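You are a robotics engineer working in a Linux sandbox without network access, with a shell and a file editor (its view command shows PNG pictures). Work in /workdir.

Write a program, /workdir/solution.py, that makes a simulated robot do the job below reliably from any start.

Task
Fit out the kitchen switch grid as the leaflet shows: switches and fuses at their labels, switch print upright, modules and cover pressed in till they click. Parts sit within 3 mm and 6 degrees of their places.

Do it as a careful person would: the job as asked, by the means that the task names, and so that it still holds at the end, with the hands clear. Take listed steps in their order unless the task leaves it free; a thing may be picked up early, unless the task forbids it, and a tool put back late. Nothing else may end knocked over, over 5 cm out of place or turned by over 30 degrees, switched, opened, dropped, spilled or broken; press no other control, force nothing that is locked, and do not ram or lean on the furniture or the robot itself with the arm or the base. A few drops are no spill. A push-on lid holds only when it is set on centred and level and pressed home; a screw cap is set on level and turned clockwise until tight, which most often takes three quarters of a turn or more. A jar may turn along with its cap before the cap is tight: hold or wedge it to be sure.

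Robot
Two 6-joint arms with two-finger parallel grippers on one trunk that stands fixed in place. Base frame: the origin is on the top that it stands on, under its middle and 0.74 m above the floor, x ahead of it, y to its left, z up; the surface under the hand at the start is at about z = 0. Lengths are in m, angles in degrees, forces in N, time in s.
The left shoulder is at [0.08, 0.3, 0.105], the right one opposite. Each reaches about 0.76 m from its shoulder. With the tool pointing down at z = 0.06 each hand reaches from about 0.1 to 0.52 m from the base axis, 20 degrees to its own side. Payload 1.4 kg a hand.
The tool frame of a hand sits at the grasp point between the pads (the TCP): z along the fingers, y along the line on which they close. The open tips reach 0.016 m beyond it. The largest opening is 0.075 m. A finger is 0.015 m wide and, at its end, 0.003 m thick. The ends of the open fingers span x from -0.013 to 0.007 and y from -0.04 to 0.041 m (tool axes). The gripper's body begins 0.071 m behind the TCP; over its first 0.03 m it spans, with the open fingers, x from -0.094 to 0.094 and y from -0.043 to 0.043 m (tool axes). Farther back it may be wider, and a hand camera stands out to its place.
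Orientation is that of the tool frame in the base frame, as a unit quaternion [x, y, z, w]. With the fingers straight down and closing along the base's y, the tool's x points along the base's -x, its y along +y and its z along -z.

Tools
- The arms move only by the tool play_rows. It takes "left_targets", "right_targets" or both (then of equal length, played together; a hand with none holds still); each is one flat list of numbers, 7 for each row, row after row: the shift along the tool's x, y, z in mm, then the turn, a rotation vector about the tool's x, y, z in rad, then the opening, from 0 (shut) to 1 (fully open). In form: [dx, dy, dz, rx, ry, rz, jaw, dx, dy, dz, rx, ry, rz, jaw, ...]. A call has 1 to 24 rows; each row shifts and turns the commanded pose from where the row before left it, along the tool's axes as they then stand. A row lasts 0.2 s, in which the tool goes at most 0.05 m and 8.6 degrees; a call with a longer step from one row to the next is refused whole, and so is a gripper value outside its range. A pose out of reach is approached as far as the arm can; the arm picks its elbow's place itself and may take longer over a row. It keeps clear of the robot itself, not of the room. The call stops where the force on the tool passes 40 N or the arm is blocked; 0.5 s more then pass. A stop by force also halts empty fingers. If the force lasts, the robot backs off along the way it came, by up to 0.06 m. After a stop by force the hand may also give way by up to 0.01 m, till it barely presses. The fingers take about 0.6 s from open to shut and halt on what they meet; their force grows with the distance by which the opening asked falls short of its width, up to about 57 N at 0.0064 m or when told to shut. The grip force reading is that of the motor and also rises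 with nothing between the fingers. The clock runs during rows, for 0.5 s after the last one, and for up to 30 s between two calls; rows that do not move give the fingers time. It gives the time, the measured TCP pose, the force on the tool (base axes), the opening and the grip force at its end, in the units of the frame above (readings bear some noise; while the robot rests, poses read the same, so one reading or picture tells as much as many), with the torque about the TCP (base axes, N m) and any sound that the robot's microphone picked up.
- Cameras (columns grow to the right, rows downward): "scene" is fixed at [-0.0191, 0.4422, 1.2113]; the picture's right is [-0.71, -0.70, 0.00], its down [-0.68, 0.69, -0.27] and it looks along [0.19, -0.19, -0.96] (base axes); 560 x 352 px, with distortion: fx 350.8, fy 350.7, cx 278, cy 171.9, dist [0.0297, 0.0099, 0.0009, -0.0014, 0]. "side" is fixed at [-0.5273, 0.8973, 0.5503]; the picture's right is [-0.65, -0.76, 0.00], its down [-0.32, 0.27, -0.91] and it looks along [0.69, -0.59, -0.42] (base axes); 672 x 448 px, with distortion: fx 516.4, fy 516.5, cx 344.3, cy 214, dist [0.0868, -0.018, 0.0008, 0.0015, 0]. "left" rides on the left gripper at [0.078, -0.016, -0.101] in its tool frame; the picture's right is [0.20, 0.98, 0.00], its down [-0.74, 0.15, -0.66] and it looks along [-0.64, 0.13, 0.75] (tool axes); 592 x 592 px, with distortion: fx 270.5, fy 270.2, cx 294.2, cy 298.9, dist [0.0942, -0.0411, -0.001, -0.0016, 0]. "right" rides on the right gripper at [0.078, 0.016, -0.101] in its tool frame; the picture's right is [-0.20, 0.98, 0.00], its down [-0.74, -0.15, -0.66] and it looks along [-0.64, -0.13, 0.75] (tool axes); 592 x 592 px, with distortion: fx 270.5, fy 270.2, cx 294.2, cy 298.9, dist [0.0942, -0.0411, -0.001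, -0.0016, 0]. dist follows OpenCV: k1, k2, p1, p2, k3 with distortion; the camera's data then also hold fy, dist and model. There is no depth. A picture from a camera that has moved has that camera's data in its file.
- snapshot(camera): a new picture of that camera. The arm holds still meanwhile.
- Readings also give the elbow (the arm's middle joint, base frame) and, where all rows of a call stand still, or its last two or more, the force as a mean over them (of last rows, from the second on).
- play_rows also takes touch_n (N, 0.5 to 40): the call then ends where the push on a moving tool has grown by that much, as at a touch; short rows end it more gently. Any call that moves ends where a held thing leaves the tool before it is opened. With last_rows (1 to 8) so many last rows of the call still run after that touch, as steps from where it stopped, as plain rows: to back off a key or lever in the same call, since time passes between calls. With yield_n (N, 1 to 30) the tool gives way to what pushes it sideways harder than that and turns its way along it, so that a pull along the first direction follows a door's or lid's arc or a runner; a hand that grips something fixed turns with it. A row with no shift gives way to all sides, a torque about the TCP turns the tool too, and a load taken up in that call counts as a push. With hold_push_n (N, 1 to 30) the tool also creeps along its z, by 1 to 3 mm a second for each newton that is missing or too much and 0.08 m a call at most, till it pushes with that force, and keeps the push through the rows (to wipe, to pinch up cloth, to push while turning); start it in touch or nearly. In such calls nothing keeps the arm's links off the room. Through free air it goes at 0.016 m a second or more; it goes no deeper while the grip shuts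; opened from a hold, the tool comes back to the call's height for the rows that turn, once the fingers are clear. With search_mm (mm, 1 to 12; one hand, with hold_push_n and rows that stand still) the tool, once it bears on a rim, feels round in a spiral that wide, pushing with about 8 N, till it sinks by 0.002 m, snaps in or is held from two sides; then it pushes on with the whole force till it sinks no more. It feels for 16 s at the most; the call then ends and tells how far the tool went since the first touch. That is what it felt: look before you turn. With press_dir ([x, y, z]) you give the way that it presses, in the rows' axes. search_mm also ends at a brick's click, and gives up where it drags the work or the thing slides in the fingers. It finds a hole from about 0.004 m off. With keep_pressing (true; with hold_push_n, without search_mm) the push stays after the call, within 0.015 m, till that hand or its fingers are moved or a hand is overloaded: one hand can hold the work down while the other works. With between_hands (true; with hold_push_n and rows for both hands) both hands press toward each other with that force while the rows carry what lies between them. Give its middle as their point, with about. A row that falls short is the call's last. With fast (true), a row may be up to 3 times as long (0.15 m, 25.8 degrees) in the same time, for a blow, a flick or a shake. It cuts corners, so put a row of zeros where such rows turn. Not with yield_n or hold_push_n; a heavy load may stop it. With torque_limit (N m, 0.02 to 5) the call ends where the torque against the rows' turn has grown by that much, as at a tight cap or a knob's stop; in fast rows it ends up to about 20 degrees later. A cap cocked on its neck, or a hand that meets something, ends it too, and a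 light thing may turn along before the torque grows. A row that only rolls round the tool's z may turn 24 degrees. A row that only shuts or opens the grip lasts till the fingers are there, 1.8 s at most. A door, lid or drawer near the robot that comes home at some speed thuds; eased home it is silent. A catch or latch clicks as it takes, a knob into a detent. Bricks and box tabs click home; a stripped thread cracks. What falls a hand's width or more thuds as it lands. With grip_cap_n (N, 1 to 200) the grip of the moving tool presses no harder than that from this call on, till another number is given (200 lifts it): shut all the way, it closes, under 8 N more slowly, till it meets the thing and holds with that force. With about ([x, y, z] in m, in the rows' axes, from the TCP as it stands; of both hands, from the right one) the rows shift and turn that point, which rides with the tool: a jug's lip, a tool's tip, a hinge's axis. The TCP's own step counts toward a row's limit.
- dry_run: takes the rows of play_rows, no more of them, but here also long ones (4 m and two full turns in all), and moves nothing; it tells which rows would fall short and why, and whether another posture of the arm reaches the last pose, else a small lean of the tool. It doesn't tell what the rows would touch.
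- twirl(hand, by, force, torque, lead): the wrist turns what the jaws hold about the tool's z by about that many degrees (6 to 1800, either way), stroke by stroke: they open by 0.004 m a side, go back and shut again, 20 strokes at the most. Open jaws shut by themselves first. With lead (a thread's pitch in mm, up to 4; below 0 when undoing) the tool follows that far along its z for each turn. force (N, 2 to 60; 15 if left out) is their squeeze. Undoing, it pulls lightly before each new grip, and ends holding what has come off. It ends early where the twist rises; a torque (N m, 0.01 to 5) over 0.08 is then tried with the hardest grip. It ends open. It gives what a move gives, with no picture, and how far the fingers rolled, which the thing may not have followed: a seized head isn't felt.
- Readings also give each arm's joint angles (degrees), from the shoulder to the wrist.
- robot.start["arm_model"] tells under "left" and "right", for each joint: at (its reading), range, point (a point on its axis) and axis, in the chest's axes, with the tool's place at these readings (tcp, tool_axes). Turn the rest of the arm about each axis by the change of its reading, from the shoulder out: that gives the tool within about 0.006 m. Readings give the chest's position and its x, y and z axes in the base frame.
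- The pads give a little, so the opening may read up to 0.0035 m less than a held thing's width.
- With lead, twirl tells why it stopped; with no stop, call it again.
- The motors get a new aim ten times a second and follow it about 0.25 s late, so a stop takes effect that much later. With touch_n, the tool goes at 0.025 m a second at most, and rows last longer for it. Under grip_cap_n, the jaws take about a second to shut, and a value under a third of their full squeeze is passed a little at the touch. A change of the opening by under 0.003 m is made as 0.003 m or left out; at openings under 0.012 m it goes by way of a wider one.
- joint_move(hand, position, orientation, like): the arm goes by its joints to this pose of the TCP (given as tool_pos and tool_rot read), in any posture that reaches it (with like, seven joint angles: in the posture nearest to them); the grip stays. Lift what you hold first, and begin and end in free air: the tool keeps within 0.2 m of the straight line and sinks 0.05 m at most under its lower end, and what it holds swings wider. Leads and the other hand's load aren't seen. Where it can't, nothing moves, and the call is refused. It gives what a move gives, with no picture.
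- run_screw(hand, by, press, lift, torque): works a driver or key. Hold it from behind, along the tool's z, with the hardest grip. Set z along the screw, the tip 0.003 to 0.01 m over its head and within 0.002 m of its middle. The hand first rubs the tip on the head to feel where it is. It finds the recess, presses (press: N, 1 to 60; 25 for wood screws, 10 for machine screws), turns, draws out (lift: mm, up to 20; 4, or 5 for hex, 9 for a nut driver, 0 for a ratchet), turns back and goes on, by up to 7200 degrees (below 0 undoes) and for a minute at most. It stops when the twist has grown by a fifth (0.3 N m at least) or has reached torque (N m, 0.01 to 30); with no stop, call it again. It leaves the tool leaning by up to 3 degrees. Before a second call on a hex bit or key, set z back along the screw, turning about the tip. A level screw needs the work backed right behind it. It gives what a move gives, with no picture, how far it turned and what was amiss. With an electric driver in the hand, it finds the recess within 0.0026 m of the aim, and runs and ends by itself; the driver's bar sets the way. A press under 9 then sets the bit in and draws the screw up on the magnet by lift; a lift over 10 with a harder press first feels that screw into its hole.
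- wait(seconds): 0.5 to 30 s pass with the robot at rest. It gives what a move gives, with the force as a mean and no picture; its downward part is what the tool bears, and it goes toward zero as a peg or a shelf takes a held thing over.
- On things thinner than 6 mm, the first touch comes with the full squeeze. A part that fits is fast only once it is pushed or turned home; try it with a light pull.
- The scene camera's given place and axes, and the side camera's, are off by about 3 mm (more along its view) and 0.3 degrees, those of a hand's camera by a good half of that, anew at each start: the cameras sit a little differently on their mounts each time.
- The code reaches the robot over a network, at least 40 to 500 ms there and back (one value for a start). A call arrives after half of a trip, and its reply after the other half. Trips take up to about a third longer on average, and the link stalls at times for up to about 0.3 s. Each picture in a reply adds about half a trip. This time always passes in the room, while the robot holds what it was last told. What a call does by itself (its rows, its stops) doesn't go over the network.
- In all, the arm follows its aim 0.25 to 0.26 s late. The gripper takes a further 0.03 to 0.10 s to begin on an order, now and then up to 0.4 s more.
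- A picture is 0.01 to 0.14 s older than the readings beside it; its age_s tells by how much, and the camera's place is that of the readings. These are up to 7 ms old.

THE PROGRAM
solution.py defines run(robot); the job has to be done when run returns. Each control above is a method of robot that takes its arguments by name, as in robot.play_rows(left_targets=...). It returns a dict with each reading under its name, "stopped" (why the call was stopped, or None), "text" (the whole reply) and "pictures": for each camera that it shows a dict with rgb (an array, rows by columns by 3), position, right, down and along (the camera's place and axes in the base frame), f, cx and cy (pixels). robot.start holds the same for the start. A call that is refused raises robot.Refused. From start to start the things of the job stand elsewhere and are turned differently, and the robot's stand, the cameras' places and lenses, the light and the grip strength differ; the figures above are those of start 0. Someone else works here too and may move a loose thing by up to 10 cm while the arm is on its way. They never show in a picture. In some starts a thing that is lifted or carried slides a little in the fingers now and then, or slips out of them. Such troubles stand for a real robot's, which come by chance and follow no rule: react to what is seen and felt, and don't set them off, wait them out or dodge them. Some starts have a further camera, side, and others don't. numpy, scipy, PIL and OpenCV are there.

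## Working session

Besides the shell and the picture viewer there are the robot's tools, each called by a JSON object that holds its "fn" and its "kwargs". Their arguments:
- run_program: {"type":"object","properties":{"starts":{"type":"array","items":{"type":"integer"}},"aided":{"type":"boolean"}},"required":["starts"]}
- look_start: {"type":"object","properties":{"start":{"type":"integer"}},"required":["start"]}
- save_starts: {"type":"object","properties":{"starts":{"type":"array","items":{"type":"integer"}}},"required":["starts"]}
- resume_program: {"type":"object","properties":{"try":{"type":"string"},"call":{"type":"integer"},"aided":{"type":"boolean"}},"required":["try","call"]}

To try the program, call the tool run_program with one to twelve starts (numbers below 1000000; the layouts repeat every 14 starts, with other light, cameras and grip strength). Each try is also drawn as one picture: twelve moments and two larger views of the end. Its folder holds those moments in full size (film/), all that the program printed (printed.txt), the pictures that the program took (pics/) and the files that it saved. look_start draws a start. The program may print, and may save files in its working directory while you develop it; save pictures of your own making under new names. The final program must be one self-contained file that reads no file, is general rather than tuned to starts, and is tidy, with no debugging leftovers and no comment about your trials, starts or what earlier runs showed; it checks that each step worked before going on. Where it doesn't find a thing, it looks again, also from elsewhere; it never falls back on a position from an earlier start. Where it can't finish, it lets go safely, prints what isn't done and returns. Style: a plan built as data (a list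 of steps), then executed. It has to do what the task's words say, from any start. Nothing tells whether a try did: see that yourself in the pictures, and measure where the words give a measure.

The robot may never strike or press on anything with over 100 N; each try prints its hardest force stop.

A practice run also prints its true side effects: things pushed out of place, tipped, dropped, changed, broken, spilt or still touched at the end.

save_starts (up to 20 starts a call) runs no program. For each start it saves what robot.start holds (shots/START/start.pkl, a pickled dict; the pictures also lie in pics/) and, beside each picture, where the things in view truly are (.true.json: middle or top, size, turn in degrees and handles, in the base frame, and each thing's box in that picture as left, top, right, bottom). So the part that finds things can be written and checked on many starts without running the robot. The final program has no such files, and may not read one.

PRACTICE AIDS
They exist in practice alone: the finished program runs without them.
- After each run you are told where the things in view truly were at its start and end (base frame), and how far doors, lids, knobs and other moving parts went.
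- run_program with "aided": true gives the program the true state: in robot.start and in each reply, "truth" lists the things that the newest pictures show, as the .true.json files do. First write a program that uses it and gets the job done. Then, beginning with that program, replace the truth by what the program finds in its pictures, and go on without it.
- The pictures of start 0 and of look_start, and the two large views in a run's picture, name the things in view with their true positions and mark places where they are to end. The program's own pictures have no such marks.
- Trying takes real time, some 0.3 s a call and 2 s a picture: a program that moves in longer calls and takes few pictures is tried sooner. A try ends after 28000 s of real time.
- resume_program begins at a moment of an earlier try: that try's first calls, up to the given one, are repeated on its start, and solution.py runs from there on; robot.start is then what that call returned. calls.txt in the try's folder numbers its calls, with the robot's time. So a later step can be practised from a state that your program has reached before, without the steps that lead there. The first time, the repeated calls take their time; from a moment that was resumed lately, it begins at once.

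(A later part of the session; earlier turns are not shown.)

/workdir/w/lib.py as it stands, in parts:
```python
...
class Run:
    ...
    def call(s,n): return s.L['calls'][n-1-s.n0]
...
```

```bash
cd /workdir/w && cat t1.py; cat > t11.py <<'EOF'
from lib import *
import re
r=Run(34,60)
for n in range(20,100):
    name,k,c=r.call(n)
    if name=='dry_run': print(n,'rows',len(k['right_targets'])//7,'jaw',round(k['right_targets'][-1]*75,1),c['text'][:260].replace('\n',' '))
EOF
python t11.py; sed -n 1,60p ../runs/034_start60/log.txt | grep -v errors | cut -c1-180
```

```text
from lib import *
def show(r,ns,hand='left'):
  for n in ns:
    name,k,c=r.call(n)
    if name=='play_rows':
        h=[x for x in ('left','right') if x+'_targets' in k][0]
        rows=np.array(k[h+'_targets']).reshape(-1,7)
        print(n,h[0],len(rows),rows[:,:3].sum(0),np.array(c[h+'_tool_pos'])*1000,c[h+'_contact_force'],c[h+'_joint angles'],c[h+'_opening'], [l for l in c['text'].split('\n') if 'short' in l or 'reach' in l])
    else: print(n,name,c['text'][:200] if name=='dry_run' else '')
if __name__=='__main__':
  show(Run(29,53),range(738,763))
  show(Run(29,44),range(46,54))
  job=load_pk(glob.glob('/workdir/runs/029_start53/ck19_739.pkl')[0])[0]
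  print(job.arms[0].lag/DEG)
  job=load_pk(glob.glob('/workdir/runs/029_start53/ck19_762.pkl')[0])[0]
  print(job.arms[0].lag/DEG)
20 rows 19 jaw 43.4 right hand would fall short: row 16 (row 16: the arm would meet the robot's body; short by 0.02 m and 0.0 degrees; no clear posture reaches the last pose from here; it does with the tool turned by [8.0, 13.0, 1.0] degrees about the base axes)
22 rows 19 jaw 32.4 right hand would fall short: row 16, 18, 19 (row 16: the arm would meet the robot's body; short by 0.025 m and 0.0 degrees; no clear posture reaches the last pose from here; it does with the tool turned by [7.0, 13.0, -3.0] degrees about the base axes)
24 rows 17 jaw 32.4 right hand would fall short: row 14, 16 (row 14: the arm would meet the robot's body; short by 0.029 m and 0.0 degrees; no clear posture reaches the last pose from here; it does with the tool turned by [8.0, 13.0, -2.0] degrees about the base axes)
26 rows 17 jaw 43.4 right hand would fall short: row 14 (row 14: the arm would meet the robot's body; short by 0.025 m and 0.0 degrees; no clear posture reaches the last pose from here)
28 rows 19 jaw 43.4 right hand would fall short: row 16 (row 16: the arm would meet the robot's body; short by 0.02 m and 0.0 degrees; no clear posture reaches the last pose from here; it does with the tool turned by [8.0, 13.0, 1.0] degrees about the base axes)
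30 rows 19 jaw 35.5 right hand would fall short: row 16, 19 (row 16: the arm would meet the robot's body; short by 0.021 m and 0.0 degrees; no clear posture reaches the last pose from here; it does with the tool turned by [-3.0, 15.0, 0.0] degrees about the base axes)
32 rows 17 jaw 35.5 right hand would fall short: row 14, 16, 17 (row 14: the arm would meet the robot's body; short by 0.031 m and 0.0 degrees; no clear posture reaches the last pose from here; it does with the tool turned by [8.0, 13.0, -2.0] degrees about the base axes)
34 rows 19 jaw 46.4 right hand would fall short: row 16 (row 16: the arm would meet the robot's body; short by 0.006 m and 0.0 degrees; no clear posture reaches the last pose from here; it does with the tool turned by [-13.0, 8.0, 1.0] degrees about the base axes)
36 rows 19 jaw 46.4 right hand would fall short: row 16 (row 16: the arm would meet the robot's body; short by 0.027 m and 0.0 degrees; no clear posture reaches the last pose from here)
38 rows 19 jaw 46.4 right hand would fall short: row 16 (row 16: the arm would meet the robot's body; short by 0.01 m and 0.0 degrees; no clear posture reaches the last pose from here; it does with the tool turned by [-3.0, 15.0, -1.0] degrees about the base axes)
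40 rows 17 jaw 43.4 right hand would fall short: row 14, 17 (row 14: the arm would meet the robot's body; short by 0.032 m and 0.0 degrees; no clear posture reaches the last pose from here)
42 rows 17 jaw 35.5 right hand would fall short: row 14, 15, 16 (row 14: the arm would meet the robot's body; short by 0.032 m and 0.0 degrees; no clear posture reaches the last pose from here; it does with the tool turned by [8.0, 13.0, 0.0] degrees about the base axes)
44 rows 17 jaw 35.5 right hand would fall short: row 14, 16, 17 (row 14: the arm would meet the robot's body; short by 0.029 m and 0.0 degrees; no clear posture reaches the last pose from here; it does with the tool turned by [8.0, 13.0, -2.0] degrees about the base axes)
46 rows 17 jaw 46.4 right hand would fall short: row 14 (row 14: the arm would meet the robot's body; short by 0.031 m and 0.0 degrees; no clear posture reaches the last pose from here)
48 rows 20 jaw 46.4 right hand would fall short: row 17 (row 17: the arm would meet the robot's body; short by 0.028 m and 0.0 degrees; no clear posture reaches the last pose from here; it does with the tool turned by [-13.0, 7.0, 3.0] degrees about the base axes)
50 rows 17 jaw 43.6 right hand would fall short: row 13, 14, 17 (row 13: the arm would meet the robot's body; short by 0.004 m and 0.0 degrees; no clear posture reaches the last pose from here; it does with the tool turned by [0.0, 15.0, 0.0] degrees about the base axes)
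52 rows 17 jaw 51.3 right hand would fall short: row 14 (row 14: the arm would meet the robot's body; short by 0.032 m and 0.0 degrees; another posture of the arm reaches the last pose)
54 rows 17 jaw 43.6 right hand would fall short: row 9, 13, 14, 17 (row 9: the arm would meet the robot's body; short by 0.006 m and 0.0 degrees; no clear posture reaches the last pose from here; it does with the tool turned by [1.0, 30.0, -1.0] degrees about the base axes)
56 rows 19 jaw 35.5 right hand would fall short: row 16, 18, 19 (row 16: the arm would meet the robot's body; short by 0.024 m and 0.0 degrees; no clear posture reaches the last pose from here; it does with the tool turned by [7.0, 13.0, -3.0] degrees about the base axes)
58 rows 17 jaw 51.3 right hand would fall short: row 14 (row 14: the arm would meet the robot's body; short by 0.017 m and 0.0 degrees; no clear posture reaches the last pose from here; it does with the tool turned by [13.0, 7.0, 0.0] degrees about the base axes)
60 rows 20 jaw 46.4 right hand would fall short: row 17 (row 17: the arm would meet the robot's body; short by 0.035 m and 0.0 degrees; no clear posture reaches the last pose from here)
62 rows 15 jaw 43.6 right hand would fall short: row 7, 9, 10, 12, 13, 14 (row 7: the arm would meet the robot's body; short by 0.013 m and 0.0 degrees; no clear posture reaches the last pose from here; it does with the tool turned by [22.0, 21.0, 0.0] degrees about the base axes
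64 rows 17 jaw 51.3 right hand would fall short: row 14 (row 14: the arm would meet the robot's body; short by 0.018 m and 0.0 degrees; no clear posture reaches the last pose from here)
66 rows 19 jaw 46.4 right hand would fall short: row 16 (row 16: the arm would meet the robot's body; short by 0.035 m and 0.0 degrees; no clear posture reaches the last pose from here)
68 rows 17 jaw 51.3 right hand would fall short: row 14 (row 14: the arm would meet the robot's body; short by 0.034 m and 0.0 degrees; another posture of the arm reaches the last pose)
70 rows 15 jaw 49.6 right hand would fall short: row 11, 12, 15 (row 11: the arm would meet the robot's body; short by 0.006 m and 0.0 degrees; no clear posture reaches the last pose from here; it does with the tool turned by [4.0, 14.0, 0.0] degrees about the base axes)
72 rows 15 jaw 53.6 right hand would fall short: row 12 (row 12: the arm would meet the robot's body; short by 0.023 m and 0.0 degrees; no clear posture reaches the last pose from here; it does with the tool turned by [-10.0, 10.0, 4.0] degrees about the base axes)
74 rows 15 jaw 49.6 right hand would fall short: row 12, 15 (row 12: the arm would meet the robot's body; short by 0.007 m and 0.0 degrees; no clear posture reaches the last pose from here; it does with the tool turned by [-6.0, 13.0, 5.0] degrees about the base axes)
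76 rows 15 jaw 53.6 every row is in reach
78 rows 16 jaw 46.4 right hand would fall short: row 13 (row 13: the arm would meet the robot's body; short by 0.035 m and 0.0 degrees; no clear posture reaches the last pose from here)
80 rows 16 jaw 51.3 right hand would fall short: row 13 (row 13: the arm would meet the robot's body; short by 0.035 m and 0.0 degrees; another posture of the arm reaches the last pose)
82 rows 19 jaw 43.4 right hand would fall short: row 11, 12, 16, 17, 19 (row 11: the arm would meet the robot's body; short by 0.004 m and 0.0 degrees; no clear posture reaches the last pose from here)
84 rows 16 jaw 53.6 every row is in reach
86 rows 16 jaw 49.6 every row is in reach
88 rows 16 jaw 46.4 right hand would fall short: row 8, 9, 13, 16 (row 8: the arm would meet the robot's body; short by 0.005 m and 0.0 degrees; no clear posture reaches the last pose from here)
[0] === step 0 t 0 real 0 MB 91 find the grid
[5]   measure grid 5 0.67 [ 1.95  8.49 -0.6   2.7   1.58  1.33] 
[7]   measure grid 7 0.68 [ 1.9  -0.92 -0.16  0.01 -0.19 -0.12] 
[9]   measure grid 9 0.67 [-0.16  1.09 -0.22  0.19  0.12 -0.04] 
[11]   measure grid 11 0.68 [-0.12  1.34  0.25  0.18  0.02  0.03] 
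[14]   measure grid 14 0.69 [ 0.19  0.37 -0.3   0.03 -0.17 -0.05] 
[16]   measure grid 16 0.64 [ 0.21 -0.3  -0.11 -0.12 -0.11 -0.11] 
[16] === step 7 t 43.0 real 59 MB 216 fit the oven's fuse module
[16]   sighted 16 fuse module [ 133.07 -347.48   16.14] 0 0.4927 True
[16]   sighted 16 fuse module [  98.84 -429.6    17.16] 0 0.465 True
[18]   sighted 18 fuse module [ 131.72 -349.51   18.15] 0 0.6038 True
[18]   sighted 18 fuse module [ 182.49 -411.52   17.66] 0 0.4706 True
[18]   sighted 18 fuse module [ 211.55 -361.4    16.4 ] 0 0.4997 True
[18]   sighted 18 fuse module [  96.74 -432.99   18.87] 0 0.6189 True
[18]   sighted 18 fuse module [ 261.74 -417.     16.23] 0 0.5105 True
[18]   sighted 18 fuse module [  74.3  -493.63   19.28] 0 0.5778 True
[18]   sighted 18 fuse module [ 131.71 -349.51   18.18] 0 0.6002 True
[18]   measure part 18 0.56 [ 0.08 -0.06 -0.1  -0.27 -0.95 -0.07] ('at', array([ 131.64, -349.43,    0.67]), np.float64(-78.7))
[20] fuse module [ 0.13 -0.35  0.  ] -78.651 None [-0.  0.  1.]
[88] relay 19.404 ('right', -30, np.float64(0.04457196175633499), array([ 0.26, -0.5 ,  0.  ]), array([0., 0., 1.]))
[93]   measure part 93 0.56 [-0.94 -0.24  0.11 -0.07 -0.49  0.41] ('at', array([ 131.39, -348.74,    0.73]), np.float64(-78.1))
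[93] pick 0.0013 0.4986
[97] opening 0.04 [ 1.1 -0.1  2.3] [-0.09 -0.   -0.33  0.   -0.01 -0.  ]
[98] gauge 0.64 [ 0.12 -0.06 -0.98  2.14 -3.18  0.76] 0.04
[102] drift 0.7211
[105] set down [ 0.82  1.99  0.64  0.54 -0.24 -0.04] [-1.6  0.3  8.2]
[112]   sighted 112 fuse module [ 261.24 -502.69   18.09] 0 0.5442 True
[112]   sighted 112 fuse module [ 259.44 -417.54   18.8 ] 0 0.6879 True
[112]   sighted 112 fuse module [ 261.18 -502.54   18.36] 0 0.5447 True
[112]   measure part 112 0.55 [ 0.04 -0.04  0.19 -0.03  0.07 -0.1 ] ('at', array([ 261.16, -502.5 ,    1.44]), np.float64(179.9))
[112] fuse module [ 0.26 -0.5   0.  ] 179.9033 ('right', np.float64(0.10620880194982854), 0) [-0. -0.  1.]
[115]   measure part 115 0.56 [-0.06 -0.17 -1.1  -0.1   0.39  0.21] ('at', array([ 261.16, -502.4 ,    0.67]), np.float64(-179.9))
[115] pick 0.0028 0.5242
[119] opening 0.0329 [-0.7  2.   1.7] [ 0.2  -0.   -0.29  0.    0.14 -0.  ]
[120] gauge 0.52 [-0.29  0.14 -0.14  0.11 -0.47 -0.02] 0.0329
[123] drift 0.4472
[123]   measure grid 123 0.68 [-0.53  0.51  0.07  0.06  0.07  0.06] 
[123] miss [-0.73 -2.8  18.19 -0.24  0.84 -0.73]
[132] drift 0.4472
[132]   measure grid 132 0.69 [ 0.39 -0.32  0.02 -0.09 -0.03 -0.08] 
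[132] miss [-0.17  0.11 -1.2   0.01 -0.09  0.2 ]
[133]     [-1.25  0.19 12.25 -0.14  0.18 -0.01] [0.  0.7 3.1] 0
[134]     [-1.09  0.15  6.22 -0.1   0.23 -0.01] [-0.4  1.2  5.4] 0
[135]     press 10 [ 220.57 -133.49   67.78] [-0.1  1.8 14.2] 0
[136]     press 15 [ 220.17 -133.35   64.37] [-0.9 -0.4 15. ] 1
[137]     [-1.05 -0.18  0.63 -0.12  0.29 -0.17] [-0.6  1.   2.3] 1
[139] === step 8 t 203.8 real 253 MB 220 fit the hob's fuse module
[143]   sighted 143 fuse module [ 259.51 -417.1    17.92] 0 0.5907 True
[143]   sighted 143 fuse module [ 182.05 -412.4    17.61] 0 0.6368 True
[143]   sighted 143 fuse module [ 210.58 -361.79   18.32] 0 0.695 True
[143]   sighted 143 fuse module [ 259.51 -417.1    17.9 ] 0 0.5921 True
[143]   measure part 143 0.58 [-0.04 -0.06  0.05  0.07 -0.17 -0.13] ('at', array([ 259.43, -417.1 ,    0.88]), np.float64(-69.5))
[143] fuse module [ 0.26 -0.42  0.  ] -69.4816 ('right', np.float64(4.8011015002735746e-05), 0) [-0.  0.  1.]
[146]   measure part 146 0.57 [ 0.36  1.   -0.89 -0.03 -0.23 -0.52] ('at', array([ 260.28, -417.04,    0.14]), np.float64(-70.0))
[146] pick 0.001 0.8185
[150] opening 0.0329 [1.6 0.8 4.2] [ 0.15 -0.   -0.31 -0.   -0.11  0.  ]
[151] gauge 0.58 [-0.48  0.16 -0.45 -0.19 -0.37  0.1 ] 0.0329
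[155] drift 0.2
```

```bash
cd /workdir && awk 'length>120 && $0 !~ /^ *log[.(]/ {print FILENAME":"FNR": "length}' parts/*.py; cat parts/30*.py; python -m pyflakes src/clean.py 2>&1 | head
```

```text
parts/20_shapes.py:174: 122
parts/20_shapes.py:176: 123
parts/40_things.py:128: 121
parts/50_arm.py:11: 121
parts/50_arm.py:100: 121
parts/50_arm.py:128: 122
parts/50_arm.py:175: 122
parts/50_arm.py:206: 126
parts/60_eyes.py:25: 127
parts/60_eyes.py:87: 126
parts/60_eyes.py:88: 130
parts/60_eyes.py:105: 127
parts/60_eyes.py:203: 122
parts/65_finder.py:93: 122
parts/65_finder.py:101: 124
parts/65_finder.py:152: 123
parts/65_finder.py:159: 121
parts/65_finder.py:231: 127
parts/65_finder.py:267: 127
parts/70_job.py:113: 127
parts/70_job.py:136: 127
parts/70_job.py:149: 128
parts/70_job.py:154: 121
parts/70_job.py:180: 123
parts/70_job.py:261: 125
parts/80_plan.py:9: 123
parts/80_plan.py:76: 121
parts/80_plan.py:207: 124
# ---------------------------------------------------------------- seeing

# Ranges of log brightness, red over green and green over blue, each relative to the bench's wood.
COLOURS = {
    "wood": ((-1.3, 0.5), (-0.06, 0.08), (-0.08, 0.14)),
    "red": ((-1.8, 0.4), (0.42, 2.0), (-0.35, 0.25)),
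    "brown": ((-1.7, 0.1), (0.12, 0.38), (-0.15, 0.35)),
    "yellow": ((-1.4, 0.5), (-0.15, 0.25), (0.45, 2.5)),
    "green": ((-1.8, 0.3), (-1.3, -0.33), (-0.15, 0.6)),
    "blue": ((-1.8, 0.3), (-0.9, -0.18), (-1.3, -0.44)),
    "black": ((-3.0, -0.7), (-0.24, -0.03), (-0.38, -0.1)),
    "grey": ((-1.1, 0.05), (-0.24, -0.06), (-0.36, -0.14)),
    "white": ((-0.45, 1.2), (-0.24, -0.06), (-0.36, -0.13)),
    "light": ((-0.9, 1.2), (-0.24, -0.05), (-0.38, -0.12)),
    "plain": ((-3.0, 1.2), (-0.24, -0.05), (-0.38, -0.12)),
}
COLOUR_FADE = np.array([0.15, 0.04, 0.04], np.float32)

# score: the share of the edges that match; evidence: their amount, less a little for those that do not.
Fit = namedtuple("Fit", "T info score evidence")


def sample(image, uv):
    flat = uv.reshape(-1, 2).astype(np.float32)
    padded = np.vstack([flat, np.zeros((-len(flat) % 1024, 2), np.float32)]).reshape(-1, 1024, 2)
    out = cv2.remap(image, padded, None, cv2.INTER_LINEAR, borderMode=cv2.BORDER_REPLICATE)
    return out.reshape((-1,) + image.shape[2:])[:len(flat)].reshape(uv.shape[:-1] + image.shape[2:])


def hidden(points, eye, solids, grow):
    """Which points have one of the solids, grown by so much, between them and the eye."""
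    out = np.zeros(len(points), bool)
    for planes in solids:
        a = planes[:, :3] @ points.T + (planes[:, 3:] - grow)
        b = planes[:, :3] @ eye[:, None] + (planes[:, 3:] - grow)
        cut = a / np.where(a == b, 1, a - b)
        enter = np.where((a > 0) & (b <= 0), cut, 0).max(0)
        leave = np.where((a <= 0) & (b > 0), cut, 1).min(0)
        out |= (enter < leave) & ~((a > 0) & (b > 0)).any(0)
    return out


def edge_field(image, blur):
    """Per pixel, how clearly an edge runs there, as the cosine and sine of twice its normal's angle."""
    soft = cv2.GaussianBlur(image, (0, 0), blur)
    gain = blur / 8 / (4 + 0.05 * soft.mean(2, keepdims=True))
    gx, gy = cv2.Sobel(soft, -1, 1, 0) * gain, cv2.Sobel(soft, -1, 0, 1) * gain
    xx, xy, yy = (gx * gx).sum(2), (gx * gy).sum(2), (gy * gy).sum(2)
    return np.stack([xx - yy, 2 * xy], -1) / (xx + yy + 0.5)[..., None]


def edge_code(along):
    """What edge_field reads on an edge that runs this way."""
    x, y = along[..., 0], along[..., 1]
    return np.stack([y * y - x * x, -2 * x * y], -1) / (x * x + y * y + 1e-12)[..., None]


def camera_pose(picture):
    axes = np.array([picture["right"], picture["down"], picture["along"]]).T
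    return pose(Rotation.from_matrix(axes).as_matrix(), picture["position"])


class View:
    """A picture, the camera's pose T and the solids (in the camera's frame) that stand in its way."""

    def __init__(self, picture, T=None, blockers=()):
        self.rgb = np.asarray(picture["rgb"])
        self.focal = np.array([picture["f"], picture.get("fy", picture["f"])])
        self.centre = np.array([picture["cx"], picture["cy"]])
        self.dist = picture.get("dist", (0,) * 5)
        self.T = camera_pose(picture) if T is None else T
        self.blockers = list(blockers)

    @property
    @lru_cache(3)
    def image(self):
        return cv2.GaussianBlur(self.rgb.astype(np.float32), (0, 0), 0.6)

    @cached_property
    def wood(self):
        points = move(inv(self.T), lattice(np.linspace(0.03, 0.5, 40), np.linspace(-0.8, 0.8, 120)))
        points = points[self.sees(points)]
        points = points[np.argsort(np.linalg.norm(points, axis=1))[:1500]]
        tones = self.tones(sample(self.image, self.pixels(points)), 0) if len(points) else np.zeros((0, 3))
        tones = tones[(tones[:, 2] > 0.2) & (tones[:, 2] < 0.6) & (tones[:, 1] < 0.36)]
        if len(tones) < 10:
            return np.array([4.8, 0.19, 0.33], np.float32)
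        return np.r_[np.percentile(tones[:, 0], 65), np.median(tones[:, 1:], 0)].astype(np.float32)

    def tones(self, rgb, reference=None):
        log = np.log(rgb + 8)
        tones = np.stack([log.mean(-1), log[..., 0] - log[..., 1], log[..., 1] - log[..., 2]], -1)
        return tones - (self.wood if reference is None else reference)

    def likeness(self, rgb, colour):
        low, high = np.array(COLOURS[colour], np.float32).T
        tones = self.tones(rgb)
        if high[2] < 0:
            high = high - np.clip(tones[..., :1], 0, 0.3) * np.float32((0, 0, 0.35))    # glare bleaches the wood
        return np.exp(-0.5 * (((tones - np.clip(tones, low, high)) / COLOUR_FADE) ** 2).sum(-1))

    @lru_cache(16)
    def field(self, colour, blur):
        """The blurred likeness to a colour or, for None, the edge field."""
        if colour is None:
            return edge_field(self.image, blur)
        return cv2.GaussianBlur(self.likeness(self.image, colour), (0, 0), blur)

    def pixels(self, points):
        x, y = (np.clip(points[..., k] / np.maximum(points[..., 2], 1e-3), -1.4, 1.4) for k in (0, 1))
        k1, k2, p1, p2, k3 = self.dist
        r2 = x * x + y * y
        g = 1 + r2 * (k1 + r2 * (k2 + r2 * k3))
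        return np.stack([x * g + 2 * p1 * x * y + p2 * (r2 + 2 * x * x),
                         y * g + p1 * (r2 + 2 * y * y) + 2 * p2 * x * y], -1) * self.focal + self.centre

    def sees(self, points):
        uv = self.pixels(points)
        seen = (points[:, 2] > 0.02) & (uv > 3).all(1) & (uv < np.array(self.rgb.shape[1::-1]) - 4).all(1)
        seen[seen] = ~hidden(points[seen], np.zeros(3), self.blockers, 0.3 * MM)
        return seen

    def shown(self, shape, T):
        """The numbers of the edge pieces that show when the shape stands at T in the camera's frame."""
        index = np.flatnonzero(self.sees(move(T, shape.points)) & (shape.weights > 0))
        return index[~hidden(shape.points[index], inv(T)[:3, 3], shape.solids, -0.15 * MM)]

    def tones_at(self, points):
        return self.tones(sample(self.image, self.pixels(points)))

    def outline(self, shape, T, grow=0):
        """The pixels that the shape covers at T, with so many more or fewer all round."""
        inside = np.zeros(self.rgb.shape[:2], np.uint8)
        for corners in shape.corners:
            hull = cv2.convexHull((self.pixels(move(T, corners)) * 8).round().astype(np.int32))
            cv2.fillConvexPoly(inside, hull, 1, shift=3)
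        return (cv2.dilate if grow > 0 else cv2.erode)(inside, np.ones((2 * abs(grow) + 1,) * 2))

    def stands_out(self, shape, T, colour):
        """How much more of the colour shows within the shape's outline than round it."""
        like = self.field(colour, 0.5)
        rim = self.outline(shape, T, 4) - self.outline(shape, T, 1)
        return cv2.mean(like, self.outline(shape, T, -1))[0] - cv2.mean(like, rim)[0]

    def drift(self, earlier, mask, reach=20):
        """By how many pixels the edges under a mask have moved since an earlier view."""
        pattern = (earlier.field(None, 1) * mask[..., None])[reach:-reach, reach:-reach]
        score = cv2.resize(cv2.matchTemplate(self.field(None, 1), pattern, cv2.TM_CCORR), None, fx=5, fy=5,
                           interpolation=cv2.INTER_CUBIC)
        return np.linalg.norm(np.array(cv2.minMaxLoc(score)[3]) - len(score) // 2) / 5

    def edges_near(self, uv, along, reach):
        """Normals of the given edge pieces, and offsets and strengths of the picture's edges along them."""
        normal = along[:, ::-1] * (-1, 1) / (np.linalg.norm(along, axis=1, keepdims=True) + 1e-9)
        offsets = np.arange(-reach - 1, reach + 1.01, 0.5)
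        spots = (uv[:, None, None] + offsets[:, None, None] * normal[:, None, None]
                 + np.linspace(-0.4, 0.4, 5)[:, None] * along[:, None, None])
        profile = sample(self.image, spots).mean(2)
        slope = np.linalg.norm(profile[:, 2:] - profile[:, :-2], axis=2) / np.sqrt(3)
        before, here, after = slope[:, :-2], slope[:, 1:-1], slope[:, 2:]
        strength = np.maximum(here - 0.8, 0) / (1.5 + 0.03 * profile[:, 2:-2].mean(2))
        strength *= (here > before) & (here >= after)
        offsets = offsets[2:-2] + 0.25 * (before - after) / np.minimum(before - 2 * here + after, -1e-6)
        best = np.argsort(-strength, axis=1)[:, :4]
        strength = np.take_along_axis(strength, best, 1)
        return normal, np.where(strength > 0, np.take_along_axis(offsets, best, 1), 0), strength / (1 + strength)

    def refine(self, shape, T, prior, cov, stages=((4, 1.5), (2.5, 0.8), (2, 0.5))):
        """Fits the shape's edges to the picture from T on, given a prior pose and its covariance."""
        stiffness = np.linalg.inv(cov)
        for reach, sigma in stages:
            index = self.shown(shape, T)
            if len(index) < 12:
                return Fit(prior, np.zeros((6, 6)), 0.0, 0.0)
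            points, steps = shape.points[index], shape.steps[index]
            uv = self.pixels(move(T, points))
            along = self.pixels(move(T, points + steps / 2)) - self.pixels(move(T, points - steps / 2))
            normal, offsets, strength = self.edges_near(uv, along, reach)
            weights = shape.weights[index] * np.minimum(1, np.linalg.norm(along, axis=1) / 5)
            J = np.stack([((self.pixels(move(T @ twist(d), points)) - uv) * normal).sum(1) / 1e-5
                          for d in np.eye(6) * 1e-5], 1)
            x, gone = np.zeros(6), untwist(inv(prior) @ T)
            for _ in range(6):
                share = strength * np.exp(-0.5 * ((offsets - (J @ x)[:, None]) / sigma) ** 2)
                share *= (weights / (4 * sigma ** 2) / (share.sum(1) + 0.15))[:, None]
                info = J.T @ (J * share.sum(1)[:, None])
                x = np.linalg.solve(info + stiffness, J.T @ (share * offsets).sum(1) - stiffness @ gone)
            T = T @ twist(x)
        matched = (strength * np.exp(-0.5 * ((offsets - (J @ x)[:, None]) / 0.7) ** 2)).max(1)
        return Fit(T, info, matched @ weights / (weights.sum() + 1e-9), (matched - 0.15) @ weights)

    def search(self, shape, T, cov, paint=(), blurs=(3, 2, 1.5, 1, 1), tries=400):
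        """Random search, coarse to fine, for the pose near T at which edges and paint match best."""
        index = self.shown(shape, T)
        if len(index) < 12:
            return T
        index = index[np.linspace(0, len(index) - 1, min(200, len(index))).astype(int)]
        points, steps, weights = shape.points[index], shape.steps[index], shape.weights[index]
        paint = [(colour, spots[self.sees(move(T, spots))]) for colour, spots in paint]
        random, mean = np.random.default_rng(0), np.zeros(6)
        for k, blur in enumerate(blurs):
            x = random.multivariate_normal(mean, cov, tries * (1 if k else 3), method="eigh")
            x[0] = mean
            R = (T[:3, :3] @ Rotation.from_rotvec(x[:, 3:]).as_matrix()).transpose(0, 2, 1)
            origin = move(T, x[:, :3])[:, None]
            uv = self.pixels(points @ R + origin)
            code = edge_code(self.pixels((points + steps) @ R + origin) - uv)
            score = (sample(self.field(None, blur), uv) * code).sum(-1) @ weights / weights.sum()
            for colour, spots in paint:
                if len(spots):
                    score += sample(self.field(colour, blur), self.pixels(spots @ R + origin)).mean(1) / 3
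            order = np.argsort(-score)
            mean, cov = x[order[:10]].mean(0), 0.25 * cov + 0.8 * np.cov(x[order[:tries // 20]].T)
        return T @ twist(mean)

    def track(self, shape, T, cov, paint=(), **search):
        """The better of two fits: one from T itself and one from where a search leads."""
        starts = (T, self.search(shape, T, cov, paint, **search))
        return max((self.refine(shape, start, T, cov) for start in starts), key=lambda fit: fit.score)

    def plan(self, middle, half, step):
        """The picture laid flat on the level plane through a point (rows along y), and where it is seen."""
        xs, ys = (np.arange(-round(h / step), round(h / step) + 1) * step for h in np.broadcast_to(half, 2))
        points = move(inv(self.T), lattice(xs, ys) + middle)
        flat = sample(self.image, self.pixels(points)).reshape(len(ys), len(xs), 3)
        return flat, self.sees(points).reshape(flat.shape[:2])
python3.13: No module named pyflakes
```

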